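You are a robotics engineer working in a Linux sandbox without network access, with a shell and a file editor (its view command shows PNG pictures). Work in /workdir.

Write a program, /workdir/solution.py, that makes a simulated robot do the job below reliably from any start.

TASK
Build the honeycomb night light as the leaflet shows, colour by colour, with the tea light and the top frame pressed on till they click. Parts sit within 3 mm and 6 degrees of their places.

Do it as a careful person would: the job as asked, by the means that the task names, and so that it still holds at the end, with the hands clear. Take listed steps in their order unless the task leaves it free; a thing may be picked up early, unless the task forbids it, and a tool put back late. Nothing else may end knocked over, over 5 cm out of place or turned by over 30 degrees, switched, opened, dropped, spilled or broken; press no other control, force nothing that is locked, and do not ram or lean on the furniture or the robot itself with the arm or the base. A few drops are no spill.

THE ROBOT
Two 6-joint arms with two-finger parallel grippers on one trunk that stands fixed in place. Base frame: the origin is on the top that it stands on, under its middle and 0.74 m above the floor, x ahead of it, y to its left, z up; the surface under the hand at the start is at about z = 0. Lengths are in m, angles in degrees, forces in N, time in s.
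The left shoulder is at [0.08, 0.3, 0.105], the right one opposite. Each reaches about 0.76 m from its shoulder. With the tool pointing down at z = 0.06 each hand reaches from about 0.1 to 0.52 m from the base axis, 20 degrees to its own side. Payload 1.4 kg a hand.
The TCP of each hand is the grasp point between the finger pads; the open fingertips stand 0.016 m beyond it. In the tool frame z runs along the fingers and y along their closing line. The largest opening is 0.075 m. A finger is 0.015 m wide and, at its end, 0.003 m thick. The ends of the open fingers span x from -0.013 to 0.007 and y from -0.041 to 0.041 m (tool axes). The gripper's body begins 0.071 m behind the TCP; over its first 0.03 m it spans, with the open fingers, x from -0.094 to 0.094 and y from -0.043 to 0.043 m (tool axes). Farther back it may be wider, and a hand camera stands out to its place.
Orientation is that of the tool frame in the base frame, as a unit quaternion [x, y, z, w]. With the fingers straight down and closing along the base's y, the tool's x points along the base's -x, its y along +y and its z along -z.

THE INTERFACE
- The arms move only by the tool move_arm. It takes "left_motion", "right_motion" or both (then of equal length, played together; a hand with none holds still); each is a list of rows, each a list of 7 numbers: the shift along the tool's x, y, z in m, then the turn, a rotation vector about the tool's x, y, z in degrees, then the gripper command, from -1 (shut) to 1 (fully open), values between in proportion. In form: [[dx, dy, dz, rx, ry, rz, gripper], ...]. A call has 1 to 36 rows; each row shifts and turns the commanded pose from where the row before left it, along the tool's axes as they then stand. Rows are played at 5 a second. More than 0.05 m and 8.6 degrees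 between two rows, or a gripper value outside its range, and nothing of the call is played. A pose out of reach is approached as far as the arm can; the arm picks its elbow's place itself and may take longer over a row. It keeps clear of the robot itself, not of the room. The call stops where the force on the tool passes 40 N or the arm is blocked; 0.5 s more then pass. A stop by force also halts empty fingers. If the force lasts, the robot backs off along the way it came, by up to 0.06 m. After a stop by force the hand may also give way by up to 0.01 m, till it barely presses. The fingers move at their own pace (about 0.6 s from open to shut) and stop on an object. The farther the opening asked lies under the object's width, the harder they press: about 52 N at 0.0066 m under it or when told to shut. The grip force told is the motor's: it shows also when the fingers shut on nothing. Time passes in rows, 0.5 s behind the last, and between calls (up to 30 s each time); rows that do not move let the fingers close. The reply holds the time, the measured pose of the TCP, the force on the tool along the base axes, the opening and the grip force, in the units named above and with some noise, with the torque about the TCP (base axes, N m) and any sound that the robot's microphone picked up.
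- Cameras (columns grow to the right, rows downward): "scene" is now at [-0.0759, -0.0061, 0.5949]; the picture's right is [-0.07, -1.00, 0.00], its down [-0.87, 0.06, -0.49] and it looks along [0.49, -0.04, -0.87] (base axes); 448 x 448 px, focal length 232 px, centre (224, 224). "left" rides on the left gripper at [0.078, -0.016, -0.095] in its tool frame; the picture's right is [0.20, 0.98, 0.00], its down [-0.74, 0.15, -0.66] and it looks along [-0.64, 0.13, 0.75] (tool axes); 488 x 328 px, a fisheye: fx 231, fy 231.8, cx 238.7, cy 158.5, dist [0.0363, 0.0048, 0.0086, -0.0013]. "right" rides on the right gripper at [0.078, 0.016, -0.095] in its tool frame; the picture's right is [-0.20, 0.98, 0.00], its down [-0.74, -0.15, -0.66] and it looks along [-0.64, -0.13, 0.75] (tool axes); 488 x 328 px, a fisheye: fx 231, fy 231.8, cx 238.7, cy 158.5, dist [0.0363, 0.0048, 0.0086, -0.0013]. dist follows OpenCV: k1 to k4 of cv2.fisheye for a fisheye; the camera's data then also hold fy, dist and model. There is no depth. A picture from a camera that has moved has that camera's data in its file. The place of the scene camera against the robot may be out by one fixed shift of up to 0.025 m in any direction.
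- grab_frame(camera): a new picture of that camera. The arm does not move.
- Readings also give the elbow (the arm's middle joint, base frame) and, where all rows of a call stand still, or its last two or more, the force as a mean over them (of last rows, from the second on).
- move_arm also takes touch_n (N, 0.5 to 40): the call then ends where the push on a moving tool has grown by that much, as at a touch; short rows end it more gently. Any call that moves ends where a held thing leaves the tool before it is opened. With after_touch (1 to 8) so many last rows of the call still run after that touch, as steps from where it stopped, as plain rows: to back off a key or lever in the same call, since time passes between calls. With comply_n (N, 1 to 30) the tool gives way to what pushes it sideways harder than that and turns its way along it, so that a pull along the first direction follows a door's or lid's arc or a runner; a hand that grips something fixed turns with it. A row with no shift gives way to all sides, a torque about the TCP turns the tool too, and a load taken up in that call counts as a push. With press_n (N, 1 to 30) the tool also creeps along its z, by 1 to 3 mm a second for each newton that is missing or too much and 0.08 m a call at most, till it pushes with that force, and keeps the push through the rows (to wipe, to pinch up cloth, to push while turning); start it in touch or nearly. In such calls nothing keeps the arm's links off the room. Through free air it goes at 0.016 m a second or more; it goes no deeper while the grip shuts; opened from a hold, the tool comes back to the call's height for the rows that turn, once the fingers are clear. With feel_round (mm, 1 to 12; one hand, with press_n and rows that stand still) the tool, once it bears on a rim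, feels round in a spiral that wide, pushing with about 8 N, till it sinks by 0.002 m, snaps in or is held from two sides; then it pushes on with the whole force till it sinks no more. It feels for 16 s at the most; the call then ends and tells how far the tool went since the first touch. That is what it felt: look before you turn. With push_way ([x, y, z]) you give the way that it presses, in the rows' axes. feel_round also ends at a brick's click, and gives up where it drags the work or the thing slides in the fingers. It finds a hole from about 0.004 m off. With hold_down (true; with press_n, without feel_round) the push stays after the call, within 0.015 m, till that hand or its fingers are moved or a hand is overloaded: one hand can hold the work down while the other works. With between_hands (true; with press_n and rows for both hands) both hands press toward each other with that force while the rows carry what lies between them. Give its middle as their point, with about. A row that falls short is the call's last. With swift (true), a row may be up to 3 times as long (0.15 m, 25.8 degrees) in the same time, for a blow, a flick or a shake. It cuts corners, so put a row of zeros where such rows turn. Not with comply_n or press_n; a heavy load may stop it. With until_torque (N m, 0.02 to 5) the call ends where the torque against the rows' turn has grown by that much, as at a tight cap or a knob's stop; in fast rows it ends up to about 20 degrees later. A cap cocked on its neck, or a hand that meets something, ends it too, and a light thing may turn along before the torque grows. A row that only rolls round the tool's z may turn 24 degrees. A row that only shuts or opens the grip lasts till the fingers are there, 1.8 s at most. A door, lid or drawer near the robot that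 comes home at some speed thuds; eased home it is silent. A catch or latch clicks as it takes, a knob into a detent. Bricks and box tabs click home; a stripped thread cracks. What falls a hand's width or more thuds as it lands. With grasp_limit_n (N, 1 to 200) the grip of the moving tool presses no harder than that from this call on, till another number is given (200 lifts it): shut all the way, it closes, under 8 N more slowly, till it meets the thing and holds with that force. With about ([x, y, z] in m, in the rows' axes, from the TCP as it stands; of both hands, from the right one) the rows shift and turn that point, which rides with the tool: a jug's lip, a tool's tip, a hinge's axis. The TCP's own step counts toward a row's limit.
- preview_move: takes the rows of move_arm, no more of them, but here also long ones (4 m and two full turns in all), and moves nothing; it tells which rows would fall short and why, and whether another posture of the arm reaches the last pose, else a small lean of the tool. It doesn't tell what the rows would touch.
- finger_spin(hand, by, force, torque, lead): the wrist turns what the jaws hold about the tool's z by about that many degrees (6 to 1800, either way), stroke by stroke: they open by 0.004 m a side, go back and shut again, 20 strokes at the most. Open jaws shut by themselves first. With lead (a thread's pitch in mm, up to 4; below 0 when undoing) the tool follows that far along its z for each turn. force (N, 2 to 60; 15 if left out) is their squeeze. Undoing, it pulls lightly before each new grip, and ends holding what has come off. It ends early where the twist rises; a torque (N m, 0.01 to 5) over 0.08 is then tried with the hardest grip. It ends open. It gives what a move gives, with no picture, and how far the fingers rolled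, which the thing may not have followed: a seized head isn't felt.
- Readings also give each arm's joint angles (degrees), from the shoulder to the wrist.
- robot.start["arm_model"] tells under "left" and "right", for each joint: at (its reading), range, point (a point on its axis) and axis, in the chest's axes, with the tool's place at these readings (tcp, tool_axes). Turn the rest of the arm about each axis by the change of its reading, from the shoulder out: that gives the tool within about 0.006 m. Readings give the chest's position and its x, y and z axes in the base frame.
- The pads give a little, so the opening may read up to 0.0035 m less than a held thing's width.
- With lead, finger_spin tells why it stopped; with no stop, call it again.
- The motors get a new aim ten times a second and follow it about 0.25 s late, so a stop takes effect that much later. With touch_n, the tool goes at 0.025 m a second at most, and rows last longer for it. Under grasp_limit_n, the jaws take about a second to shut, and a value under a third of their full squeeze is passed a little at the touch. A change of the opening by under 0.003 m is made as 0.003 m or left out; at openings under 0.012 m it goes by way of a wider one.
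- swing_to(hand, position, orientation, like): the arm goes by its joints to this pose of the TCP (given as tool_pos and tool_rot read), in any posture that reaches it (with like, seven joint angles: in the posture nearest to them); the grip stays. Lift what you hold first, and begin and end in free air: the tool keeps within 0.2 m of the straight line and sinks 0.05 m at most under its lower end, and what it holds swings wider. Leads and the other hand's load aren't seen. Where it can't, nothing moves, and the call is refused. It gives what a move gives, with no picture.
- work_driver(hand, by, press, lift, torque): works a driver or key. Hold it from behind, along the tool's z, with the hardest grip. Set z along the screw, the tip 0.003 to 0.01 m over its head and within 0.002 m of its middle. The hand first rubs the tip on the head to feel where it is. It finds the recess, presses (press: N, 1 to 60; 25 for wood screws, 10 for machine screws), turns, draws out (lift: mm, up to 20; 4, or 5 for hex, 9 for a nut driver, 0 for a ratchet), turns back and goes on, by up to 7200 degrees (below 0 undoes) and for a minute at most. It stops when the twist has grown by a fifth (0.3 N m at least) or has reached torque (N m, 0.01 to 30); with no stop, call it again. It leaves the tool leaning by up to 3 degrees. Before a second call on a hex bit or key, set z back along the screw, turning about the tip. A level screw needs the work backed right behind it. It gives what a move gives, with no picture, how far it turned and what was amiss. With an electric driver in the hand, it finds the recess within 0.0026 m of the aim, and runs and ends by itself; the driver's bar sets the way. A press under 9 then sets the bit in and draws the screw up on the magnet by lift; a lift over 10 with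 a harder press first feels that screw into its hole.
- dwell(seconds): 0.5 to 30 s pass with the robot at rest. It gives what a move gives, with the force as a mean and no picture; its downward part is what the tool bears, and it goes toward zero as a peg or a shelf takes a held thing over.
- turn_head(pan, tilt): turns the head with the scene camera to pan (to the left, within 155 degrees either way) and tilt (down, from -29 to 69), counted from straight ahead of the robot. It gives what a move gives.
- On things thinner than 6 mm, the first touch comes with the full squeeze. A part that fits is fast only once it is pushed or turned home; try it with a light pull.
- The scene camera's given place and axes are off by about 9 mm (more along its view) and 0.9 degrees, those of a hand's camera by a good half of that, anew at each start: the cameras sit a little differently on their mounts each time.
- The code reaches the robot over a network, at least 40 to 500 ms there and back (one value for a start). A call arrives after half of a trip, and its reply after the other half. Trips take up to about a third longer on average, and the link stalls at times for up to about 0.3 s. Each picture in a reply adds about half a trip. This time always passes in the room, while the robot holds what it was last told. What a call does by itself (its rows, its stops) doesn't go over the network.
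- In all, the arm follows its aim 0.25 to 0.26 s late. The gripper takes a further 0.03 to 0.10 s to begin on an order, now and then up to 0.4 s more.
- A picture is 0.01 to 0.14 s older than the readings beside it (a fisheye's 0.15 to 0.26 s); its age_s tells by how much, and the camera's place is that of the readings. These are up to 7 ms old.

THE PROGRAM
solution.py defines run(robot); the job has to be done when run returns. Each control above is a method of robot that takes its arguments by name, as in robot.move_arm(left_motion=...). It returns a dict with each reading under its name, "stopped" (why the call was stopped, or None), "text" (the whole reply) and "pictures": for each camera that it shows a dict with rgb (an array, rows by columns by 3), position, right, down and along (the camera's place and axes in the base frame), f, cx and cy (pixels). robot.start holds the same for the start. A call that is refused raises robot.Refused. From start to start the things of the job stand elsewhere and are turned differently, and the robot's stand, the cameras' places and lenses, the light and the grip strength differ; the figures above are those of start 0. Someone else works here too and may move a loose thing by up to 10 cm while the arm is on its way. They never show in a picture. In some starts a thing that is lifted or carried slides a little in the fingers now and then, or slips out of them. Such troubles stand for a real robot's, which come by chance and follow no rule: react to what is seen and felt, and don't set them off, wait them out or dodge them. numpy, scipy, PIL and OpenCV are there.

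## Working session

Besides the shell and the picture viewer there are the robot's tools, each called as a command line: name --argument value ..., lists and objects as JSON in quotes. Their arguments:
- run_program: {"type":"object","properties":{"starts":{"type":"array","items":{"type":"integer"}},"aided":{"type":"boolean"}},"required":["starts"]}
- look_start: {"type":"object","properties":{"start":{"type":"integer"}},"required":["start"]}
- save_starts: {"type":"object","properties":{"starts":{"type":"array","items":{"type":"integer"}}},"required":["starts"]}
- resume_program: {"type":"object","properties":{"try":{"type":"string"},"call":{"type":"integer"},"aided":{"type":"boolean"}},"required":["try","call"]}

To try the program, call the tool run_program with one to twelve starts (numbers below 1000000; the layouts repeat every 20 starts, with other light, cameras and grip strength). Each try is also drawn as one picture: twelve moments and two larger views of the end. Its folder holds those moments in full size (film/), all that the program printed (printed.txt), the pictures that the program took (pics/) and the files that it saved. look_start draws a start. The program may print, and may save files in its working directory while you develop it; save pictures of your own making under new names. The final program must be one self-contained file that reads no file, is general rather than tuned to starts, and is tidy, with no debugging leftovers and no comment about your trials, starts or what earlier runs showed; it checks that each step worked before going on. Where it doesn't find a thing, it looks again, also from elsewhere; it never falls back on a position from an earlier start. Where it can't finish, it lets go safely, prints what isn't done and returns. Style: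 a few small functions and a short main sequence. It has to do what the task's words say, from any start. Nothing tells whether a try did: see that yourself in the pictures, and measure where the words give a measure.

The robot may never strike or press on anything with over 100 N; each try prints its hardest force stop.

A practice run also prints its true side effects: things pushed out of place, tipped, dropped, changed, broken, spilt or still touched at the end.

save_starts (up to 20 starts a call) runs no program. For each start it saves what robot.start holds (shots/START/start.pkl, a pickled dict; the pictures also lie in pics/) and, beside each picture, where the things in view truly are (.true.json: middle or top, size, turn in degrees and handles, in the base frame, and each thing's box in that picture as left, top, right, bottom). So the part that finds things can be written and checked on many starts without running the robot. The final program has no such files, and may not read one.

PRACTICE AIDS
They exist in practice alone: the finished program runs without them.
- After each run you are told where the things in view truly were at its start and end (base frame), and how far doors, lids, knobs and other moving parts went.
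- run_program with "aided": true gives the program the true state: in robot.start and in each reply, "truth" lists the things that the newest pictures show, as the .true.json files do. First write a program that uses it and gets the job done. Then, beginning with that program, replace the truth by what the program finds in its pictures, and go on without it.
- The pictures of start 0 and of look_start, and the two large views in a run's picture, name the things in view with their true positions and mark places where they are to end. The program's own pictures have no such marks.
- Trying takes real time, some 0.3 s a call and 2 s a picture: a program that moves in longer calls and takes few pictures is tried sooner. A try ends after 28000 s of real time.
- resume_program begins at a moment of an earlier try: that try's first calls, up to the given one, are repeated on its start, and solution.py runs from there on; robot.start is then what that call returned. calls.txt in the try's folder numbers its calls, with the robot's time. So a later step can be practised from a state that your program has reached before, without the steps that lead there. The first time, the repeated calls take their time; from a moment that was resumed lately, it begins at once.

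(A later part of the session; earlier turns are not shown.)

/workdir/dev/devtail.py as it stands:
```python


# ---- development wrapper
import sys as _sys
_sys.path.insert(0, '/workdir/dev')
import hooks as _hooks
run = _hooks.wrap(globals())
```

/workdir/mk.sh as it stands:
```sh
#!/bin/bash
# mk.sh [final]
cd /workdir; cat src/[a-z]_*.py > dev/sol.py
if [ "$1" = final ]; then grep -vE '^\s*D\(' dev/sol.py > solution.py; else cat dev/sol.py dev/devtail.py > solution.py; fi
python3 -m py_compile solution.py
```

```bash
cd /workdir && cat src/b_vision.py
```

```text
# ---------------------------------------------------------------- pictures

# hue from, hue to, saturation from, saturation to; the board counts as neutral grey
COLOURS = {"blue": (195, 240, 0.4, 1), "green": (95, 155, 0.3, 1), "yellow": (41, 80, 0.42, 1),
           "red": (-20, 16, 0.4, 1), "frame": (18, 38, 0.46, 1), "plate": (0, 360, 0, 0.55),
           "light": (0, 360, 0, 0.45)}
GAMMA = 1.8
# How freely a fit may shift and turn a part along its own axes.
RESTING = (10, 10, 0.02, 0.02, 0.02, 10)
GRIPPED = (0.05, 0.05, 0.05, 0.1, 0.1, 0.2)
LOOSE = (5, 5, 5, 2, 8, 5)
FREE = (10, 10, 10, 15, 15, 15)


def sample(image, uv, how=cv2.INTER_LINEAR):
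    uv = np.clip(uv, -50, 2000).astype(np.float32)
    if uv.ndim == 2:
        return sample(image, uv[None], how)[0]
    return cv2.remap(image, uv[..., 0], uv[..., 1], how, borderMode=cv2.BORDER_REPLICATE)


class View:
    """One picture, the camera's pose and its lens."""

    def __init__(self, picture, camera):
        self.camera = camera
        self.rgb = picture["rgb"].astype(np.float32)
        self.focal = np.array([picture["f"], picture.get("fy", picture["f"])])
        self.centre = np.array([picture["cx"], picture["cy"]])
        self.angles = np.linspace(0, 1.5, 1500)
        self.radii = np.tan(self.angles)
        if "dist" in picture:
            self.radii = self.angles * np.polyval([*picture["dist"][::-1], 1], self.angles ** 2)
        smooth = cv2.GaussianBlur(self.rgb, (0, 0), 0.9)
        value = smooth.max(2)
        board = np.median(smooth[(value < 115) & (value > 30) & (smooth.min(2) > value / 2)], 0)
        self.hsv = cv2.cvtColor(smooth / board, cv2.COLOR_RGB2HSV)
        du, dv = (cv2.Sobel(smooth, -1, *order, scale=1 / 8) for order in ((1, 0), (0, 1)))
        self.slopes = np.dstack([(du * du).sum(2), 2 * (du * dv).sum(2), (dv * dv).sum(2)])

    def project(self, points):
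        p = (points - self.camera[:3, 3]) @ self.camera[:3, :3]
        off_axis = np.maximum(np.hypot(p[..., 0], p[..., 1]), 1e-9)
        radius = np.interp(np.arctan2(off_axis, p[..., 2]), self.angles, self.radii)
        return p[..., :2] * (radius / off_axis)[..., None] * self.focal + self.centre

    def rays(self, uv):
        flat = (uv - self.centre) / self.focal
        angle = np.interp(norm(flat, axis=1), self.radii, self.angles)
        return np.c_[unit(flat) * np.sin(angle)[:, None], np.cos(angle)] @ self.camera[:3, :3].T

    def covers(self, uv):
        size = np.array(self.rgb.shape[1::-1])
        return ((uv > 3) & (uv < size - 4)).all(-1) & (norm(uv - self.centre, axis=-1) < 250)

    def outline(self, place, points, tangents):
        """Pixels of edge points, and the edges' normals there."""
        uv = self.project(moved(place, points))
        along = unit(self.project(moved(place, points + 0.1 * tangents)) - uv)
        return uv, along[..., ::-1] * [-1, 1]

    def colour_mask(self, kind):
        hue_from, hue_to, pale, strong = COLOURS[kind]
        hue, saturation, value = cv2.split(self.hsv)
        lit = value > np.maximum(0.55 * cv2.dilate(value, np.ones((5, 5))), 0.5 if pale else 1.4)
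        return (((hue - hue_from) % 360 <= hue_to - hue_from) & (saturation >= pale)
                & (saturation <= strong) & lit).astype(np.float32)

    def uncovered(self, parts):
        """Mask of the pixels that none of these parts covers."""
        mask = np.ones(self.rgb.shape[:2], np.uint8)
        for part in parts:
            for corners in part.shape.corners:
                uv = self.project(moved(part.pose, corners)).round().astype(np.int32)
                cv2.fillConvexPoly(mask, cv2.convexHull(uv), 0)
        return mask

    def visible_edges(self, part, blockers):
        eye = moved(inv(part.pose), self.camera[:3, 3])[0]
        points, tangents, wall, bulge = np.split(part.shape.edges, [3, 6, 7], axis=1)
        points = points + bulge * unit(np.cross(tangents, eye - points))
        uv, normals = self.outline(part.pose, points, tangents)
        twins = points + wall * [0, 0, 1]
        spacing = abs(((self.project(moved(part.pose, twins)) - uv) * normals).sum(1))
        keep = self.covers(uv) & ((spacing > 2.5) | (wall[:, 0] == 0) | part.shape.hides(eye, twins))
        for other in {part, *blockers}:
            change = inv(other.pose) @ part.pose
            keep[keep] = ~other.shape.hides(moved(change, eye)[0], moved(change, points[keep]))
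        return points[keep], tangents[keep]

    def crossings(self, uv, normals, window, lines):
        """Offset along each normal to the best colour step (or light line), and its weight."""
        steps = np.arange(-window - 4, window + 4.1, 0.5)
        across = uv[:, None] + steps[:, None] * normals[:, None]
        along = normals[:, None, ::-1] * [1, -1]
        shifts = range(-3, 4) if lines else (-0.7, 0, 0.7)
        profile = np.mean([sample(self.rgb, across + s * along, cv2.INTER_CUBIC) for s in shifts], 0)
        if lines:
            answer = -2 * gaussian_filter1d(profile.mean(2), 2.2, 1, order=2, truncate=6)
        else:
            level = profile.clip(1).mean(1, keepdims=True)
            linear = level * (profile.clip(1) / level) ** GAMMA / GAMMA
            answer = norm(gaussian_filter1d(linear, 1.4, 1, order=1), axis=2) / 5 - 0.3
        best = np.where(abs(steps) <= window, answer, -np.inf).argmax(1)
        before, top, after = (answer[np.arange(len(uv)), best + k] for k in (-1, 0, 1))
        fine = np.clip((after - before) / np.maximum(2 * top - before - after, 1e-9), -1, 1) / 4
        return steps[best] + fine, np.clip(top, 0, 1) * (top >= np.maximum(before, after))

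    def snap(self, place, points, tangents, spread, lines=False, prior=None):
        """Pulls edge points onto the picture. Gives the pose and which points agree with it."""
        prior = place if prior is None else prior
        probes = poses(np.vstack([np.zeros(6), 0.01 * np.eye(6)]))
        for window in (3, 2, 1.5, 1.5):
            uv, normals = self.outline(place, points, tangents)
            offset, weight = self.crossings(uv, normals, window, lines)
            for _ in range(3):
                miss = ((self.project(moved(place @ probes, points)) - uv) * normals).sum(2) - offset
                slope = (miss[1:] - miss[0]) / 0.01
                trust = weight * (window / 3 / ((window / 3) ** 2 + miss[0] ** 2)) ** 2
                pull = slope @ (trust * miss[0]) + twist(inv(prior) @ place) / np.square(spread)
                stiffness = (slope * trust) @ slope.T + np.diag(1 / np.square(spread))
                place = place @ pose(*-np.linalg.solve(stiffness, pull))
        return place, (weight > 0.1) & (abs(miss[0]) < 0.7)

    def contrast(self, places, points, tangents):
        """How strong the colour steps are on which each of these poses lays the edge points."""
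        pick = slice(None, None, len(points) // 100 + 1)
        scores = []
        for batch in np.array_split(places, len(places) // 1000 + 1):
            uv, n = self.outline(batch, points[pick], tangents[pick])
            square = (sample(self.slopes, uv) * (n[..., [0, 0, 1]] * n[..., [0, 1, 1]])).sum(2)
            scores.append((np.tanh(np.sqrt(square.clip(0)) / 25) * self.covers(uv)).mean(1))
        return np.concatenate(scores)

    def fit(self, part, blockers, spread, reach=None):
        """Measures a part near its pose. Gives the pose and the share of edges that agree."""
        trial = Part(part.kind, part.pose, part.shape)
        blockers = [other for other in blockers if other is not part]
        edges = self.visible_edges(trial, blockers)
        if reach is not None and len(edges[0]) >= 20:
            size = norm(edges[0], axis=1).max()
            steps = [1.5] * 3 + [np.degrees(2 / size)] * 3
            places = part.pose @ poses(lattice(reach, steps))
            trial.pose = places[self.contrast(places, *edges).argmax()]
            edges = self.visible_edges(trial, blockers)
        if len(edges[0]) < 20:
            return part.pose, 0.0
        place, agree = self.snap(trial.pose, *edges, spread, prior=part.pose)
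        return place, agree.mean()

    def tint(self, part, blockers):
        """Share of the part's visible rim that has the part's colour."""
        points, tangents = self.visible_edges(part, blockers)
        uv = self.project(moved(part.pose, points + 1.5 * np.cross([0, 0, 1], tangents)))
        return sample(self.colour_mask(part.kind), uv).mean() if len(uv) else 0.0


def bare_board(view, blockers):
    """Mask of the dark, even pixels that no finger or part is known to cover."""
    value = cv2.GaussianBlur(view.rgb.max(2), (0, 0), 1.5)
    even = cv2.morphologyEx(value, cv2.MORPH_GRADIENT, np.ones((7, 7))) < 16
    return (even & (view.hsv[..., 2] < 1.5) & (view.hsv[..., 1] < 0.3)) * view.uncovered(blockers)


def search_grid(view, mask, reach):
    """Tries heights and turns of the camera till the light lines repeat at the grid's pitch."""
    grey = view.rgb.mean(2)
    lines = (cv2.GaussianBlur(grey, (0, 0), 1) - cv2.GaussianBlur(grey, (0, 0), 2.2)) * mask
    v, u = np.unravel_index(np.argsort(-lines, axis=None)[:mask.sum() // 16:2], lines.shape)
    rays = view.rays(np.c_[u, v])
    rays = rays[rays[:, 2] < -0.45].astype(np.float32)
    best = (0, view.camera)
    for turn in poses(lattice([0, 0, 0, *reach[1:]], [1, 1, 1, 1.2, 1.2, 1.5])):
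        turned = rays @ turn[:3, :3].T.astype(np.float32)
        heights = view.camera[2, 3] + lattice(reach[:1], [4])
        phase = (2 * np.pi / GRID * heights[..., None]).astype(np.float32) * turned[:, :2] / turned[:, 2:]
        waves = np.cos(phase).sum(1) + 1j * np.sin(phase).sum(1)
        k = abs(waves).prod(1).argmax()
        if abs(waves[k]).prod() > best[0]:
            shift = np.angle(waves[k]) / (2 * np.pi) * GRID - view.camera[:2, 3]
            camera = turn @ view.camera
            camera[:3, 3] = [*view.camera[:2, 3] + shift - GRID * np.round(shift / GRID), *heights[k]]
            best = (abs(waves[k]).prod(), camera)
    view.camera = best[1]


def snap_grid(view, mask):
    """Refines the camera's pose on the grid lines and tells whether they agree with it."""
    origin = pose(*GRID * np.round(view.camera[:2, 3] / GRID))
    line = lattice([12 * GRID, 12 * GRID, 0], [GRID, 5, 1]) + [0, 2.5, 0]
    points = np.vstack([line, line[:, [1, 0, 2]]])
    tangents = np.repeat([[0.0, 1, 0], [1, 0, 0]], len(line), axis=0)
    uv = view.project(moved(origin, points))
    keep = view.covers(uv) & (sample(mask, uv, cv2.INTER_NEAREST) > 0)
    keep &= norm(points, axis=1) < min(12 * GRID, 2 * view.camera[2, 3])
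    if keep.sum() < 60:
        return False
    place, agree = view.snap(origin, points[keep], tangents[keep], [10, 10, 10, 3, 3, 3], lines=True)
    view.camera = origin @ inv(place) @ view.camera
    return agree.mean() > 0.6


def locate_camera(view, blockers, first):
    mask = bare_board(view, blockers)
    guess = view.camera
    for reach in [(20, 9, 9, 20)] if first else [(4, 1.2, 1.2, 1.5), (12, 4, 4, 4)]:
        search_grid(view, mask, reach)
        if snap_grid(view, mask) and snap_grid(view, mask):
            return True
        view.camera = guess
    return False


def footprint(shape, turn, cell):
    """A filter that gives 1 where a mask shows just the shape from above, with a clear margin."""
    gap = max(2, round(shape.radius / cell / 9))
    half = int(shape.radius / cell) + gap + 6
    inside = np.zeros((2 * half + 1,) * 2, np.uint8)
    for corners in shape.corners:
        uv = (moved(pose(rz=turn), corners)[:, 1::-1] / cell + half).round().astype(np.int32)
        cv2.fillConvexPoly(inside, cv2.convexHull(uv), 1)
    margin = cv2.dilate(inside, None, iterations=gap + 3) - cv2.dilate(inside, None, iterations=gap)
    return (inside / inside.sum() - 1.5 * margin / margin.sum()).astype(np.float32)


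def flames(view, above):
    """Scores places by how well they show an orange dot on a pale disc."""
    hue, saturation, _ = cv2.split(view.hsv)
    orange = saturation * np.cos(np.radians(hue - 30)) ** 3
    ring = (abs(np.hypot(*np.mgrid[-7:8, -7:8]) - 6) < 1).astype(np.uint8)
    dot = cv2.blur(sample(orange, above(FLAME_MIDDLE)), (3, 3))
    around = cv2.dilate(sample(np.maximum(orange, saturation - 0.15), above(FLAME_MIDDLE)), ring)
    disc = cv2.filter2D(sample(view.colour_mask("light"), above(LIGHT_HEIGHT)), -1, ring / ring.sum())
    return 5 * (dot - around) * (disc > 0.6)


def spot(view, kind, around, reach, built=(), raised=0):
    """Scores and rough poses of things with this kind's colour and outline, the best first."""
    def above(z):
        return view.project(np.dstack([x, y, np.full_like(x, z)]))

    shape, cell = SHAPES[kind], 2.0
    x, y = np.mgrid[-reach[0]:reach[0]:cell, -reach[1]:reach[1]:cell] + around[:2, 3, None, None]
    foot = FOOT[kind] + raised
    uv, turns = above(foot + 8), np.arange(-shape.period / 2, shape.period / 2, 6)
    free = sample(view.uncovered(built), uv)
    mask = sample(view.colour_mask(kind), uv) * free
    scores = np.array([cv2.filter2D(mask, -1, footprint(shape, turn, cell),
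                                    borderType=cv2.BORDER_REPLICATE) for turn in turns])
    if kind == "light":
        scores = scores.clip(0) / 2 + flames(view, above) * free
    scores *= view.covers(uv)
    found = []
    while scores.max() > 0.25 and len(found) < 5:
        k, i, j = np.unravel_index(scores.argmax(), scores.shape)
        found.append((scores.max(), Part(kind, pose(x[i, j], y[i, j], foot, rz=turns[k]))))
        scores[:, np.hypot(x - x[i, j], y - y[i, j]) < 1.3 * shape.radius] = 0
    return found


def best_fit(view, kind, places, blockers, spread, reach=None):
    """Fits a part from each of these poses. Gives the fit that explains most of the picture."""
    results = []
    for place in places:
        trial = Part(kind, view.fit(Part(kind, place), blockers, spread, reach)[0])
        trial.pose, share = view.fit(trial, blockers, spread)
        pixels = view.project(moved(trial.pose, view.visible_edges(trial, blockers)[0]))
        results.append((share ** 2 * len(np.unique(pixels // 3, axis=0)), trial.pose, share))
    D("measure", kind, twist(max(results, key=lambda r: r[0])[1]), sorted((int(r[0]), int(100 * r[2])) for r in results)[::-1][:8])
    return max(results, key=lambda result: result[0])[1:]


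def toward_eye(view, places, rises):
    """The poses shifted along their lines of sight till they have risen that much."""
    sight = view.camera[:3, 3] - places[:, :3, 3]
    return poses(np.c_[sight * (rises / sight[:, 2])[:, None], 0 * sight]) @ places


def measure_level(view, part, blockers):
    """Measures a roughly known part that lies on its blocks or flat on the board."""
    turns = (0, 60) if part.kind == "frame" else [0]
    feet, turns = np.array(list(itertools.product({FOOT[part.kind], 0}, turns))).T
    places = toward_eye(view, part.pose @ [pose(rz=turn) for turn in turns], feet - part.pose[2, 3])
    return best_fit(view, part.kind, places, blockers, RESTING, (9, 9, 0, 0, 0, min(8, part.shape.period - 1)))


def swayed_poses(view, light):
    """Likely poses of a tea light whose flame stays where it was spotted."""
    changes, flame = lattice([2, 2, 9, 32, 32, 0], [2, 2, 3, 4, 4, 1]), pose(z=FLAME_MIDDLE)
    places = light.pose @ flame @ poses(changes * [1, 1, 0, 1, 1, 0])
    places = toward_eye(view, places, changes[:, 2] + 7) @ inv(flame)
    return places[np.argsort(-view.contrast(places, *view.visible_edges(light, [])))[:20]]


def bred_poses(view, part, fingers, count=40, brood=50):
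    """Likely poses of a bar or the frame: random ones, bred toward its colour and edges."""
    random, middle = np.random.default_rng(0), pose(z=BAR_HEIGHT / 2)
    rims = random.permutation(part.shape.edges[part.shape.edges[:, 6] != 0])[:80]
    points, tangents = rims[:, :3], rims[:, 3:6]
    inner = points + 1.5 * np.cross([0, 0, 1], tangents) + np.outer(rims[:, 6], [0, 0, 0.15])
    spread = np.r_[3, 3, 3, (20, 4, 4) if part.kind in LAYERS else (12, 12, 12)]
    mask = np.maximum(view.colour_mask(part.kind), 0.7 * (1 - view.uncovered([fingers])))

    def varied(places, scale):
        changes = poses(random.normal(size=(len(places), 6)) * spread * scale)
        return toward_eye(view, places @ middle @ changes @ inv(middle), 3 * changes[:, 2, 3])

    places = varied(np.tile(part.pose, (count, 1, 1)), 3)
    for scale in np.geomspace(0.8, 0.08, 30):
        trials = varied(np.repeat(places, brood, 0), scale)
        trials[::brood] = places
        uv = view.project(moved(trials, inner))
        area = np.linalg.svd(uv - uv.mean(1, keepdims=True), compute_uv=False).prod(1)
        scores = sample(cv2.GaussianBlur(mask, (0, 0), 4 * scale), uv).mean(1) ** 3 * np.sqrt(area)
        scores *= 5 * scale + view.contrast(trials, points, tangents)
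        scores *= (abs(trials[:, 2, 3] - 30) < 45) & ((trials[:, 2, 2] > 0.6) | (part.kind in LAYERS))
        places = trials[brood * np.arange(count) + scores.reshape(count, brood).argmax(1)]
    return places


def stood_up(view, bar):
    """A bar on its edge shows little of its depth; if it is near the board, it is stood on it."""
    middle = bar @ EDGE_UP
    if middle[2, 2] < 0.96 or abs(middle[2, 3] - BAR_RADIUS) > 6:
        return bar
    return toward_eye(view, levelled(middle)[None], BAR_RADIUS - middle[2:3, 3])[0] @ inv(EDGE_UP)


def measure_fallen(view, part, fingers, plate):
    """Measures a roughly known part that may lie at any height and tilt."""
    places = swayed_poses(view, part) if part.kind == "light" else bred_poses(view, part, fingers)
    place, share = best_fit(view, part.kind, places, [fingers, plate], FREE)
    if part.kind in LAYERS:
        alike = place @ [pose(), pose(rz=180), pose(z=BAR_HEIGHT, rx=180), pose(z=BAR_HEIGHT, ry=180)]
        place = stood_up(view, alike[(alike[:, 2, 1] + alike[:, 2, 2]).argmax()])
    return place, share


def fingertips(view, gap):
    """Pixels of the two dark fingertips before a light background; the view is in the hand's frame."""
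    zoom, found = 4, []
    for side in (1, -1):
        corner = view.project(np.array([0, side * gap / 2, 0])).astype(int) - 38
        window = view.rgb[corner[1]:corner[1] + 86, corner[0]:corner[0] + 76].mean(2)
        window = cv2.resize(cv2.GaussianBlur(window, (0, 0), 0.7), None, fx=zoom, fy=zoom)
        dark = (window < np.percentile(window, 2) + 40).astype(np.uint8)
        labels = cv2.connectedComponents(dark)[1]
        v, u = np.nonzero(labels == labels[-1, window[-1].argmin()])
        tip = v < v.min() + 4 * zoom
        if v.min() == 0 or np.ptp(u[tip]) > 14 * zoom:
            return None
        found.append(corner + (np.array([u[tip].mean(), v[tip].mean()]) + 0.5) / zoom - 0.5)
    return np.array(found)
```

```bash
cd /workdir && mv dev/slip.json dev/slip_on.json && cp -r src src_v7 && ./mk.sh final && cp solution.py dev/final_v7.py && grep -nE '\bD\(|open\(|pickle|json|start [0-9]|run 0' solution.py; python3 -m pyflakes solution.py 2>&1 | head; cat dev/undef.py | head -30; python3 dev/undef.py; wc -l solution.py; awk 'length>120' solution.py | wc -l
```

```text
python3.13: No module named pyflakes
import ast,builtins,sys
src=open(sys.argv[1] if len(sys.argv)>1 else '/workdir/dev/sol.py').read();t=ast.parse(src)
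import symtable
top=symtable.symtable(src,'x','exec');g={s.get_name() for s in top.get_symbols() if s.is_assigned() or s.is_imported() or s.is_namespace()}|set(dir(builtins));used=set()
def walk(tb):
    for s in tb.get_symbols():
        if s.is_global() and s.is_referenced():
            used.add(s.get_name())
            if s.get_name() not in g|{'D'}: print('undefined',s.get_name(),'in',tb.get_name())
        elif tb.get_type()=='function' and s.is_local() and not s.is_referenced() and s.get_name() not in ('_','self') and not any(s.get_name() in [x.get_name() for x in c.get_symbols()] for c in tb.get_children()): print('unused local',s.get_name(),'in',tb.get_name())
    for c in tb.get_children(): walk(c)
walk(top);print('unused',g-set(dir(builtins))-used)
print('long lines',[i+1 for i,l in enumerate(src.split('\n')) if len(l)>120 and not l.strip().startswith('D(')])
unused local gap in finger_shape
unused local z in finger_shape
unused local thickness in finger_shape
unused local .0 in genexpr
unused local across in crossings
unused local along in crossings
unused local .0 in genexpr
unused local mask in spot
unused local .0 in genexpr
unused local .0 in genexpr
unused local kind in built
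unused local .0 in genexpr
unused local middle in grips
unused local .0 in genexpr
unused local .0 in genexpr
unused local seats in choose
unused local part in choose
unused local seat in choose
unused local .0 in genexpr
unused local .0 in genexpr
unused local .0 in genexpr
unused local .0 in genexpr
unused {'run'}
long lines []
1346 solution.py
0
```

run_program --starts '[400,421,442,463,484,505,526,547,568,589]' --aided false

```text
start 400: the program ran to its end; ended at 938 s after 473 calls; force stops 0; side effects: none; picture: runs/039_start400/film.png
truly, at the start (base frame, m): dowelled hexagon plate middle [0.304, -0.029, 0.051], turned -87.0 degrees; blue drilled bar middle [0.238, 0.143, 0.031], turned 3.0 degrees; blue drilled bar middle [0.362, -0.152, 0.031], turned 3.0 degrees; blue drilled bar middle [0.343, 0.248, 0.031], turned 3.0 degrees; green drilled bar middle [0.35, 0.098, 0.031], turned 3.0 degrees; green drilled bar middle [0.236, 0.193, 0.031], turned 3.0 degrees; green drilled bar middle [0.254, -0.207, 0.031], turned 3.0 degrees; yellow drilled bar middle [0.234, 0.243, 0.031], turned 3.0 degrees; yellow drilled bar middle [0.364, -0.202, 0.031], turned 3.0 degrees; yellow drilled bar middle [0.348, 0.148, 0.031], turned 3.0 degrees; red drilled bar middle [0.252, -0.157, 0.031], turned 3.0 degrees; red drilled bar middle [0.346, 0.198, 0.031], turned 3.0 degrees; red drilled bar middle [0.24, 0.093, 0.031], turned 3.0 degrees; battery tea light middle [0.269, 0.304, 0.038], turned -87.0 degrees; hexagon top frame middle [0.317, -0.317, 0.032], turned -87.0 degrees; black craft board middle [0.304, -0.029, 0.014], turned -87.0 degrees
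truly, at the end (base frame, m): dowelled hexagon plate middle [0.304, -0.028, 0.051], turned -87.0 degrees; blue drilled bar middle [0.351, -0.026, 0.032], turned -87.0 degrees; blue drilled bar middle [0.278, 0.012, 0.032], turned 32.0 degrees; blue drilled bar middle [0.282, -0.071, 0.032], turned -27.0 degrees; green drilled bar middle [0.325, 0.014, 0.042], turned -27.0 degrees; green drilled bar middle [0.256, -0.031, 0.042], turned -87.0 degrees; green drilled bar middle [0.329, -0.068, 0.042], turned 33.0 degrees; yellow drilled bar middle [0.282, -0.071, 0.052], turned -27.0 degrees; yellow drilled bar middle [0.278, 0.012, 0.052], turned 32.0 degrees; yellow drilled bar middle [0.351, -0.026, 0.052], turned -87.0 degrees; red drilled bar middle [0.33, -0.068, 0.062], turned 33.0 degrees; red drilled bar middle [0.325, 0.014, 0.062], turned -27.0 degrees; red drilled bar middle [0.256, -0.031, 0.062], turned -87.0 degrees; battery tea light middle [0.304, -0.028, 0.046], turned -148.0 degrees; hexagon top frame middle [0.304, -0.028, 0.073], turned -87.0 degrees

start 421: the program ran to its end; ended at 768 s after 487 calls; force stops 0; side effects: none; picture: runs/039_start421/film.png
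truly, at the start (base frame, m): dowelled hexagon plate middle [0.343, 0.005, 0.051], turned -91.0 degrees; blue drilled bar middle [0.288, 0.18, 0.031], turned -1.0 degrees; blue drilled bar middle [0.393, -0.121, 0.031], turned -1.0 degrees; blue drilled bar middle [0.399, 0.279, 0.031], turned -1.0 degrees; green drilled bar middle [0.397, 0.129, 0.031], turned -1.0 degrees; green drilled bar middle [0.289, 0.23, 0.031], turned -1.0 degrees; green drilled bar middle [0.282, -0.169, 0.031], turned -1.0 degrees; yellow drilled bar middle [0.289, 0.28, 0.031], turned -1.0 degrees; yellow drilled bar middle [0.392, -0.171, 0.031], turned -1.0 degrees; yellow drilled bar middle [0.398, 0.179, 0.031], turned -1.0 degrees; red drilled bar middle [0.283, -0.119, 0.031], turned -1.0 degrees; red drilled bar middle [0.399, 0.229, 0.031], turned -1.0 degrees; red drilled bar middle [0.287, 0.13, 0.031], turned -1.0 degrees; battery tea light middle [0.328, 0.34, 0.038], turned -91.0 degrees; hexagon top frame middle [0.339, -0.283, 0.032], turned -91.0 degrees; black craft board middle [0.343, 0.005, 0.014], turned -91.0 degrees
truly, at the end (base frame, m): dowelled hexagon plate middle [0.342, 0.009, 0.051], turned -91.0 degrees; blue drilled bar middle [0.319, 0.051, 0.032], turned 28.0 degrees; blue drilled bar middle [0.389, 0.009, 0.032], turned 89.0 degrees; blue drilled bar middle [0.317, -0.031, 0.032], turned -31.0 degrees; green drilled bar middle [0.295, 0.011, 0.042], turned -91.0 degrees; green drilled bar middle [0.367, 0.05, 0.042], turned -32.0 degrees; green drilled bar middle [0.365, -0.032, 0.042], turned 29.0 degrees; yellow drilled bar middle [0.32, 0.051, 0.052], turned 29.0 degrees; yellow drilled bar middle [0.39, 0.009, 0.052], turned 89.0 degrees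; yellow drilled bar middle [0.317, -0.031, 0.052], turned -31.0 degrees; red drilled bar middle [0.365, -0.033, 0.062], turned 29.0 degrees; red drilled bar middle [0.367, 0.05, 0.062], turned -32.0 degrees; red drilled bar middle [0.294, 0.01, 0.062], turned -91.0 degrees; battery tea light middle [0.342, 0.009, 0.046], turned -146.0 degrees; hexagon top frame middle [0.342, 0.009, 0.073], turned -91.0 degrees

start 442: the program ran to its end; ended at 720 s after 455 calls; force stops 0; side effects: none; picture: runs/039_start442/film.png
truly, at the start (base frame, m): dowelled hexagon plate middle [0.296, -0.177, 0.051], turned -89.0 degrees; blue drilled bar middle [0.234, -0.003, 0.031], turned 1.0 degrees; blue drilled bar middle [0.35, -0.3, 0.031], turned 1.0 degrees; blue drilled bar middle [0.342, 0.099, 0.031], turned 1.0 degrees; green drilled bar middle [0.345, -0.051, 0.031], turned 1.0 degrees; green drilled bar middle [0.233, 0.047, 0.031], turned 1.0 degrees; green drilled bar middle [0.241, -0.353, 0.031], turned 1.0 degrees; yellow drilled bar middle [0.232, 0.097, 0.031], turned 1.0 degrees; yellow drilled bar middle [0.351, -0.35, 0.031], turned 1.0 degrees; yellow drilled bar middle [0.344, -0.001, 0.031], turned 1.0 degrees; red drilled bar middle [0.24, -0.303, 0.031], turned 1.0 degrees; red drilled bar middle [0.343, 0.049, 0.031], turned 1.0 degrees; red drilled bar middle [0.235, -0.053, 0.031], turned 1.0 degrees; battery tea light middle [0.268, 0.158, 0.038], turned -89.0 degrees; hexagon top frame middle [0.302, -0.465, 0.032], turned -89.0 degrees; black craft board middle [0.296, -0.177, 0.014], turned -89.0 degrees
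truly, at the end (base frame, m): dowelled hexagon plate middle [0.292, -0.177, 0.051], turned -87.0 degrees; blue drilled bar middle [0.34, -0.174, 0.032], turned 93.0 degrees; blue drilled bar middle [0.267, -0.137, 0.032], turned 32.0 degrees; blue drilled bar middle [0.271, -0.219, 0.032], turned -27.0 degrees; green drilled bar middle [0.314, -0.135, 0.042], turned -27.0 degrees; green drilled bar middle [0.245, -0.179, 0.042], turned 92.0 degrees; green drilled bar middle [0.318, -0.217, 0.042], turned 33.0 degrees; yellow drilled bar middle [0.34, -0.175, 0.052], turned 93.0 degrees; yellow drilled bar middle [0.267, -0.136, 0.052], turned 33.0 degrees; yellow drilled bar middle [0.271, -0.219, 0.052], turned -27.0 degrees; red drilled bar middle [0.318, -0.217, 0.062], turned 32.0 degrees; red drilled bar middle [0.245, -0.179, 0.062], turned 93.0 degrees; red drilled bar middle [0.314, -0.134, 0.062], turned -27.0 degrees; battery tea light middle [0.292, -0.177, 0.046], turned -176.0 degrees; hexagon top frame middle [0.292, -0.177, 0.073], turned -87.0 degrees; black craft board middle [0.296, -0.177, 0.014], turned -89.0 degrees

start 463: the program ran to its end; ended at 707 s after 459 calls; force stops 0; side effects: none; picture: runs/039_start463/film.png
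truly, at the start (base frame, m): dowelled hexagon plate middle [0.368, -0.013, 0.051], turned -91.0 degrees; blue drilled bar middle [0.314, 0.164, 0.031], turned -1.0 degrees; blue drilled bar middle [0.417, -0.139, 0.031], turned -1.0 degrees; blue drilled bar middle [0.426, 0.261, 0.031], turned -1.0 degrees; green drilled bar middle [0.423, 0.111, 0.031], turned -1.0 degrees; green drilled bar middle [0.315, 0.214, 0.031], turned -1.0 degrees; green drilled bar middle [0.306, -0.186, 0.031], turned -1.0 degrees; yellow drilled bar middle [0.316, 0.264, 0.031], turned -1.0 degrees; yellow drilled bar middle [0.416, -0.189, 0.031], turned -1.0 degrees; yellow drilled bar middle [0.424, 0.161, 0.031], turned -1.0 degrees; red drilled bar middle [0.307, -0.136, 0.031], turned -1.0 degrees; red drilled bar middle [0.425, 0.211, 0.031], turned -1.0 degrees; red drilled bar middle [0.313, 0.114, 0.031], turned -1.0 degrees; battery tea light middle [0.355, 0.323, 0.038], turned -91.0 degrees; hexagon top frame middle [0.362, -0.301, 0.032], turned -91.0 degrees; black craft board middle [0.368, -0.013, 0.014], turned -91.0 degrees
truly, at the end (base frame, m): dowelled hexagon plate middle [0.366, -0.013, 0.051], turned -92.0 degrees; blue drilled bar middle [0.344, 0.029, 0.032], turned 28.0 degrees; blue drilled bar middle [0.413, -0.015, 0.032], turned 88.0 degrees; blue drilled bar middle [0.342, -0.053, 0.032], turned -32.0 degrees; green drilled bar middle [0.319, -0.012, 0.042], turned -92.0 degrees; green drilled bar middle [0.392, 0.027, 0.042], turned -32.0 degrees; green drilled bar middle [0.389, -0.055, 0.042], turned 28.0 degrees; yellow drilled bar middle [0.344, 0.029, 0.052], turned 28.0 degrees; yellow drilled bar middle [0.414, -0.015, 0.052], turned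 89.0 degrees; yellow drilled bar middle [0.341, -0.054, 0.052], turned -32.0 degrees; red drilled bar middle [0.389, -0.055, 0.062], turned 28.0 degrees; red drilled bar middle [0.392, 0.027, 0.062], turned -31.0 degrees; red drilled bar middle [0.319, -0.012, 0.062], turned -91.0 degrees; battery tea light middle [0.366, -0.013, 0.046], turned -156.0 degrees; hexagon top frame middle [0.366, -0.013, 0.073], turned -92.0 degrees

start 484: the program ran to its end; ended at 818 s after 509 calls; force stops 0; side effects: none; picture: runs/039_start484/film.png
truly, at the start (base frame, m): dowelled hexagon plate middle [0.344, -0.074, 0.051], turned -95.0 degrees; blue drilled bar middle [0.302, 0.105, 0.031], turned -5.0 degrees; blue drilled bar middle [0.385, -0.204, 0.031], turned -5.0 degrees; blue drilled bar middle [0.421, 0.195, 0.031], turned -5.0 degrees; green drilled bar middle [0.408, 0.045, 0.031], turned -5.0 degrees; green drilled bar middle [0.307, 0.155, 0.031], turned -5.0 degrees; green drilled bar middle [0.271, -0.243, 0.031], turned -5.0 degrees; yellow drilled bar middle [0.312, 0.205, 0.031], turned -5.0 degrees; yellow drilled bar middle [0.38, -0.253, 0.031], turned -5.0 degrees; yellow drilled bar middle [0.412, 0.095, 0.031], turned -5.0 degrees; red drilled bar middle [0.275, -0.194, 0.031], turned -5.0 degrees; red drilled bar middle [0.417, 0.145, 0.031], turned -5.0 degrees; red drilled bar middle [0.298, 0.055, 0.031], turned -5.0 degrees; battery tea light middle [0.355, 0.261, 0.038], turned -95.0 degrees; hexagon top frame middle [0.318, -0.361, 0.032], turned -95.0 degrees; black craft board middle [0.344, -0.074, 0.014], turned -95.0 degrees
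truly, at the end (base frame, m): dowelled hexagon plate middle [0.343, -0.074, 0.051], turned -94.0 degrees; blue drilled bar middle [0.391, -0.077, 0.032], turned 86.0 degrees; blue drilled bar middle [0.323, -0.032, 0.032], turned 26.0 degrees; blue drilled bar middle [0.317, -0.114, 0.032], turned -34.0 degrees; green drilled bar middle [0.296, -0.071, 0.042], turned -94.0 degrees; green drilled bar middle [0.37, -0.035, 0.042], turned -34.0 degrees; green drilled bar middle [0.364, -0.117, 0.042], turned 26.0 degrees; yellow drilled bar middle [0.317, -0.114, 0.052], turned -34.0 degrees; yellow drilled bar middle [0.323, -0.032, 0.052], turned 26.0 degrees; yellow drilled bar middle [0.391, -0.078, 0.052], turned -94.0 degrees; red drilled bar middle [0.365, -0.117, 0.062], turned 26.0 degrees; red drilled bar middle [0.296, -0.072, 0.062], turned -94.0 degrees; red drilled bar middle [0.37, -0.035, 0.062], turned -34.0 degrees; battery tea light middle [0.343, -0.074, 0.046], turned -149.0 degrees; hexagon top frame middle [0.343, -0.074, 0.073], turned -94.0 degrees

start 505: the program ran to its end; ended at 868 s after 485 calls; force stops 0; side effects: none; picture: runs/039_start505/film.png
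truly, at the start (base frame, m): dowelled hexagon plate middle [0.359, -0.033, 0.051], turned -88.0 degrees; blue drilled bar middle [0.295, 0.14, 0.031], turned 2.0 degrees; blue drilled bar middle [0.416, -0.156, 0.031], turned 2.0 degrees; blue drilled bar middle [0.402, 0.243, 0.031], turned 2.0 degrees; green drilled bar middle [0.407, 0.093, 0.031], turned 2.0 degrees; green drilled bar middle [0.294, 0.19, 0.031], turned 2.0 degrees; green drilled bar middle [0.308, -0.21, 0.031], turned 2.0 degrees; yellow drilled bar middle [0.292, 0.239, 0.031], turned 2.0 degrees; yellow drilled bar middle [0.418, -0.206, 0.031], turned 2.0 degrees; yellow drilled bar middle [0.405, 0.143, 0.031], turned 2.0 degrees; red drilled bar middle [0.306, -0.16, 0.031], turned 2.0 degrees; red drilled bar middle [0.404, 0.193, 0.031], turned 2.0 degrees; red drilled bar middle [0.297, 0.09, 0.031], turned 2.0 degrees; battery tea light middle [0.328, 0.301, 0.038], turned -88.0 degrees; hexagon top frame middle [0.369, -0.321, 0.032], turned -88.0 degrees; black craft board middle [0.359, -0.033, 0.014], turned -88.0 degrees
truly, at the end (base frame, m): dowelled hexagon plate middle [0.358, -0.033, 0.051], turned -88.0 degrees; blue drilled bar middle [0.334, 0.008, 0.032], turned 32.0 degrees; blue drilled bar middle [0.405, -0.031, 0.032], turned 92.0 degrees; blue drilled bar middle [0.336, -0.074, 0.032], turned -29.0 degrees; green drilled bar middle [0.311, -0.034, 0.042], turned -88.0 degrees; green drilled bar middle [0.381, 0.009, 0.042], turned -29.0 degrees; green drilled bar middle [0.383, -0.073, 0.042], turned 31.0 degrees; yellow drilled bar middle [0.335, -0.075, 0.052], turned -28.0 degrees; yellow drilled bar middle [0.406, -0.031, 0.052], turned 91.0 degrees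; yellow drilled bar middle [0.333, 0.008, 0.052], turned 32.0 degrees; red drilled bar middle [0.383, -0.073, 0.062], turned 32.0 degrees; red drilled bar middle [0.381, 0.009, 0.062], turned -28.0 degrees; red drilled bar middle [0.311, -0.034, 0.062], turned -88.0 degrees; battery tea light middle [0.358, -0.033, 0.046], turned -154.0 degrees; hexagon top frame middle [0.358, -0.033, 0.073], turned -89.0 degrees

start 526: the program ran to its end; ended at 851 s after 471 calls; force stops 0; side effects: none; picture: runs/039_start526/film.png
truly, at the start (base frame, m): dowelled hexagon plate middle [0.341, -0.04, 0.051], turned -92.0 degrees; blue drilled bar middle [0.29, 0.137, 0.031], turned -2.0 degrees; blue drilled bar middle [0.387, -0.167, 0.031], turned -2.0 degrees; blue drilled bar middle [0.404, 0.232, 0.031], turned -2.0 degrees; green drilled bar middle [0.398, 0.082, 0.031], turned -2.0 degrees; green drilled bar middle [0.292, 0.187, 0.031], turned -2.0 degrees; green drilled bar middle [0.275, -0.213, 0.031], turned -2.0 degrees; yellow drilled bar middle [0.294, 0.237, 0.031], turned -2.0 degrees; yellow drilled bar middle [0.385, -0.217, 0.031], turned -2.0 degrees; yellow drilled bar middle [0.4, 0.132, 0.031], turned -2.0 degrees; red drilled bar middle [0.278, -0.163, 0.031], turned -2.0 degrees; red drilled bar middle [0.402, 0.182, 0.031], turned -2.0 degrees; red drilled bar middle [0.288, 0.087, 0.031], turned -2.0 degrees; battery tea light middle [0.335, 0.295, 0.038], turned -92.0 degrees; hexagon top frame middle [0.329, -0.328, 0.032], turned -92.0 degrees; black craft board middle [0.341, -0.04, 0.014], turned -92.0 degrees
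truly, at the end (base frame, m): dowelled hexagon plate middle [0.339, -0.041, 0.051], turned -93.0 degrees; blue drilled bar middle [0.317, 0.001, 0.032], turned 27.0 degrees; blue drilled bar middle [0.386, -0.043, 0.032], turned 88.0 degrees; blue drilled bar middle [0.313, -0.081, 0.032], turned -32.0 degrees; green drilled bar middle [0.292, -0.039, 0.042], turned -93.0 degrees; green drilled bar middle [0.365, -0.001, 0.042], turned -33.0 degrees; green drilled bar middle [0.361, -0.082, 0.042], turned 27.0 degrees; yellow drilled bar middle [0.314, -0.081, 0.052], turned -32.0 degrees; yellow drilled bar middle [0.387, -0.042, 0.052], turned 87.0 degrees; yellow drilled bar middle [0.317, 0.002, 0.052], turned 27.0 degrees; red drilled bar middle [0.361, -0.083, 0.062], turned 27.0 degrees; red drilled bar middle [0.365, -0.001, 0.062], turned -32.0 degrees; red drilled bar middle [0.292, -0.039, 0.062], turned -92.0 degrees; battery tea light middle [0.339, -0.041, 0.046], turned -160.0 degrees; hexagon top frame middle [0.339, -0.041, 0.073], turned -93.0 degrees

start 547: the program ran to its end; ended at 913 s after 492 calls; force stops 0; side effects: none; picture: runs/039_start547/film.png
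truly, at the start (base frame, m): dowelled hexagon plate middle [0.348, -0.029, 0.051], turned -93.0 degrees; blue drilled bar middle [0.301, 0.15, 0.031], turned -3.0 degrees; blue drilled bar middle [0.393, -0.156, 0.031], turned -3.0 degrees; blue drilled bar middle [0.416, 0.243, 0.031], turned -3.0 degrees; green drilled bar middle [0.407, 0.093, 0.031], turned -3.0 degrees; green drilled bar middle [0.304, 0.199, 0.031], turned -3.0 degrees; green drilled bar middle [0.28, -0.2, 0.031], turned -3.0 degrees; yellow drilled bar middle [0.307, 0.249, 0.031], turned -3.0 degrees; yellow drilled bar middle [0.39, -0.206, 0.031], turned -3.0 degrees; yellow drilled bar middle [0.41, 0.143, 0.031], turned -3.0 degrees; red drilled bar middle [0.283, -0.15, 0.031], turned -3.0 degrees; red drilled bar middle [0.413, 0.193, 0.031], turned -3.0 degrees; red drilled bar middle [0.298, 0.1, 0.031], turned -3.0 degrees; battery tea light middle [0.348, 0.307, 0.038], turned -93.0 degrees; hexagon top frame middle [0.331, -0.316, 0.032], turned -93.0 degrees; black craft board middle [0.348, -0.029, 0.014], turned -93.0 degrees
truly, at the end (base frame, m): dowelled hexagon plate middle [0.344, -0.03, 0.051], turned -94.0 degrees; blue drilled bar middle [0.323, 0.012, 0.032], turned 26.0 degrees; blue drilled bar middle [0.391, -0.034, 0.032], turned 86.0 degrees; blue drilled bar middle [0.318, -0.071, 0.032], turned -34.0 degrees; green drilled bar middle [0.297, -0.028, 0.042], turned -94.0 degrees; green drilled bar middle [0.37, 0.009, 0.042], turned -33.0 degrees; green drilled bar middle [0.366, -0.073, 0.042], turned 26.0 degrees; yellow drilled bar middle [0.323, 0.012, 0.052], turned 26.0 degrees; yellow drilled bar middle [0.392, -0.033, 0.052], turned 86.0 degrees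; yellow drilled bar middle [0.318, -0.07, 0.052], turned -34.0 degrees; red drilled bar middle [0.366, -0.073, 0.062], turned 26.0 degrees; red drilled bar middle [0.37, 0.009, 0.062], turned -34.0 degrees; red drilled bar middle [0.297, -0.028, 0.062], turned -93.0 degrees; battery tea light middle [0.344, -0.03, 0.046], turned -158.0 degrees; hexagon top frame middle [0.344, -0.03, 0.073], turned -94.0 degrees

start 568: the program ran to its end; ended at 739 s after 481 calls; force stops 0; side effects: none; picture: runs/039_start568/film.png
truly, at the start (base frame, m): dowelled hexagon plate middle [0.355, -0.044, 0.051], turned -88.0 degrees; blue drilled bar middle [0.291, 0.129, 0.031], turned 2.0 degrees; blue drilled bar middle [0.411, -0.167, 0.031], turned 2.0 degrees; blue drilled bar middle [0.397, 0.233, 0.031], turned 2.0 degrees; green drilled bar middle [0.402, 0.083, 0.031], turned 2.0 degrees; green drilled bar middle [0.289, 0.179, 0.031], turned 2.0 degrees; green drilled bar middle [0.303, -0.221, 0.031], turned 2.0 degrees; yellow drilled bar middle [0.287, 0.229, 0.031], turned 2.0 degrees; yellow drilled bar middle [0.413, -0.217, 0.031], turned 2.0 degrees; yellow drilled bar middle [0.401, 0.133, 0.031], turned 2.0 degrees; red drilled bar middle [0.301, -0.171, 0.031], turned 2.0 degrees; red drilled bar middle [0.399, 0.183, 0.031], turned 2.0 degrees; red drilled bar middle [0.292, 0.079, 0.031], turned 2.0 degrees; battery tea light middle [0.323, 0.29, 0.038], turned -88.0 degrees; hexagon top frame middle [0.365, -0.332, 0.032], turned -88.0 degrees; black craft board middle [0.355, -0.044, 0.014], turned -88.0 degrees
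truly, at the end (base frame, m): dowelled hexagon plate middle [0.354, -0.044, 0.051], turned -89.0 degrees; blue drilled bar middle [0.33, -0.004, 0.032], turned 31.0 degrees; blue drilled bar middle [0.402, -0.044, 0.032], turned 91.0 degrees; blue drilled bar middle [0.331, -0.086, 0.032], turned -29.0 degrees; green drilled bar middle [0.307, -0.045, 0.042], turned -89.0 degrees; green drilled bar middle [0.377, -0.003, 0.042], turned -29.0 degrees; green drilled bar middle [0.379, -0.085, 0.042], turned 31.0 degrees; yellow drilled bar middle [0.33, -0.004, 0.052], turned 31.0 degrees; yellow drilled bar middle [0.402, -0.044, 0.052], turned 91.0 degrees; yellow drilled bar middle [0.331, -0.086, 0.052], turned -29.0 degrees; red drilled bar middle [0.379, -0.085, 0.062], turned 31.0 degrees; red drilled bar middle [0.378, -0.003, 0.062], turned -29.0 degrees; red drilled bar middle [0.307, -0.045, 0.062], turned -89.0 degrees; battery tea light middle [0.354, -0.044, 0.046], turned -146.0 degrees; hexagon top frame middle [0.354, -0.044, 0.073], turned -89.0 degrees

start 589: the program ran to its end; ended at 750 s after 494 calls; force stops 0; side effects: none; picture: runs/039_start589/film.png
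truly, at the start (base frame, m): dowelled hexagon plate middle [0.339, -0.025, 0.051], turned -93.0 degrees; blue drilled bar middle [0.292, 0.153, 0.031], turned -3.0 degrees; blue drilled bar middle [0.384, -0.153, 0.031], turned -3.0 degrees; blue drilled bar middle [0.407, 0.246, 0.031], turned -3.0 degrees; green drilled bar middle [0.398, 0.097, 0.031], turned -3.0 degrees; green drilled bar middle [0.294, 0.203, 0.031], turned -3.0 degrees; green drilled bar middle [0.271, -0.197, 0.031], turned -3.0 degrees; yellow drilled bar middle [0.297, 0.253, 0.031], turned -3.0 degrees; yellow drilled bar middle [0.381, -0.203, 0.031], turned -3.0 degrees; yellow drilled bar middle [0.401, 0.147, 0.031], turned -3.0 degrees; red drilled bar middle [0.274, -0.147, 0.031], turned -3.0 degrees; red drilled bar middle [0.404, 0.197, 0.031], turned -3.0 degrees; red drilled bar middle [0.289, 0.103, 0.031], turned -3.0 degrees; battery tea light middle [0.339, 0.31, 0.038], turned -93.0 degrees; hexagon top frame middle [0.323, -0.313, 0.032], turned -93.0 degrees; black craft board middle [0.339, -0.025, 0.014], turned -93.0 degrees
truly, at the end (base frame, m): dowelled hexagon plate middle [0.338, -0.025, 0.051], turned -94.0 degrees; blue drilled bar middle [0.317, 0.018, 0.032], turned 26.0 degrees; blue drilled bar middle [0.386, -0.028, 0.032], turned 86.0 degrees; blue drilled bar middle [0.312, -0.064, 0.032], turned -34.0 degrees; green drilled bar middle [0.291, -0.021, 0.042], turned -94.0 degrees; green drilled bar middle [0.365, 0.015, 0.042], turned -34.0 degrees; green drilled bar middle [0.359, -0.067, 0.042], turned 26.0 degrees; yellow drilled bar middle [0.311, -0.065, 0.052], turned -34.0 degrees; yellow drilled bar middle [0.386, -0.028, 0.052], turned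 86.0 degrees; yellow drilled bar middle [0.317, 0.018, 0.052], turned 26.0 degrees; red drilled bar middle [0.359, -0.068, 0.062], turned 26.0 degrees; red drilled bar middle [0.365, 0.015, 0.062], turned -34.0 degrees; red drilled bar middle [0.291, -0.022, 0.062], turned -94.0 degrees; battery tea light middle [0.338, -0.025, 0.046], turned -66.0 degrees; hexagon top frame middle [0.338, -0.025, 0.073], turned -94.0 degrees
```

```bash
cd /workdir; for r in runs/039_*; do echo "== $r: $(cat $r/printed.txt | head -3)  pics $(ls $r/pics/*.png | wc -l)"; done; head -40 runs/039_start484/calls.txt | cut -c1-220; cat dev/sheet.py
```

```text
== runs/039_start400:   pics 178
== runs/039_start421:   pics 178
== runs/039_start442:   pics 173
== runs/039_start463:   pics 172
== runs/039_start484:   pics 183
== runs/039_start505:   pics 177
== runs/039_start526:   pics 176
== runs/039_start547:   pics 176
== runs/039_start568:   pics 176
== runs/039_start589:   pics 179
1 3.4 s move_arm
2 4.3 s swing_to
3 7.7 s move_arm
4 8.6 s swing_to
5 8.8 s grab_frame
6 10.5 s move_arm
7 10.9 s grab_frame
8 12.5 s move_arm
9 12.9 s grab_frame
10 18.1 s move_arm
11 18.6 s grab_frame
12 24.5 s move_arm
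13 25.0 s grab_frame
14 29.9 s move_arm
15 30.4 s grab_frame
16 35.1 s move_arm
17 35.6 s grab_frame
18 38.0 s move_arm
19 38.5 s grab_frame
20 42.6 s move_arm
21 43.5 s swing_to
22 47.7 s move_arm
23 48.2 s grab_frame
24 55.2 s move_arm
25 55.6 s grab_frame
26 60.6 s move_arm
27 61.0 s grab_frame
28 65.8 s move_arm
29 66.2 s grab_frame
30 68.7 s move_arm
31 69.2 s grab_frame
32 72.5 s move_arm
33 73.3 s swing_to
34 73.5 s grab_frame
35 73.8 s grab_frame
36 77.4 s move_arm
37 77.9 s grab_frame
38 81.8 s move_arm
39 82.6 s swing_to
40 87.1 s move_arm
import sys,glob,os
from PIL import Image,ImageDraw
run,calls=sys.argv[1],sys.argv[2].split(',')
zoom=float(sys.argv[3]); box=eval(sys.argv[4]); cols=int(sys.argv[5])
ims=[]
for c in calls:
    f=glob.glob(f'runs/{run}/pics/{int(c):03d}_*.png')[0]
    im=Image.open(f).convert('RGB')
    if box: im=im.crop(box)
    im=im.resize((int(im.width*zoom),int(im.height*zoom)),Image.LANCZOS)
    ImageDraw.Draw(im).text((3,3),os.path.basename(f),fill=(255,255,0))
    ims.append(im)
w=max(i.width for i in ims);h=max(i.height for i in ims)
S=Image.new('RGB',(w*cols,h*((len(ims)+cols-1)//cols)))
for k,i in enumerate(ims): S.paste(i,(k%cols*w,k//cols*h))
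S.save('v/a.png')
```

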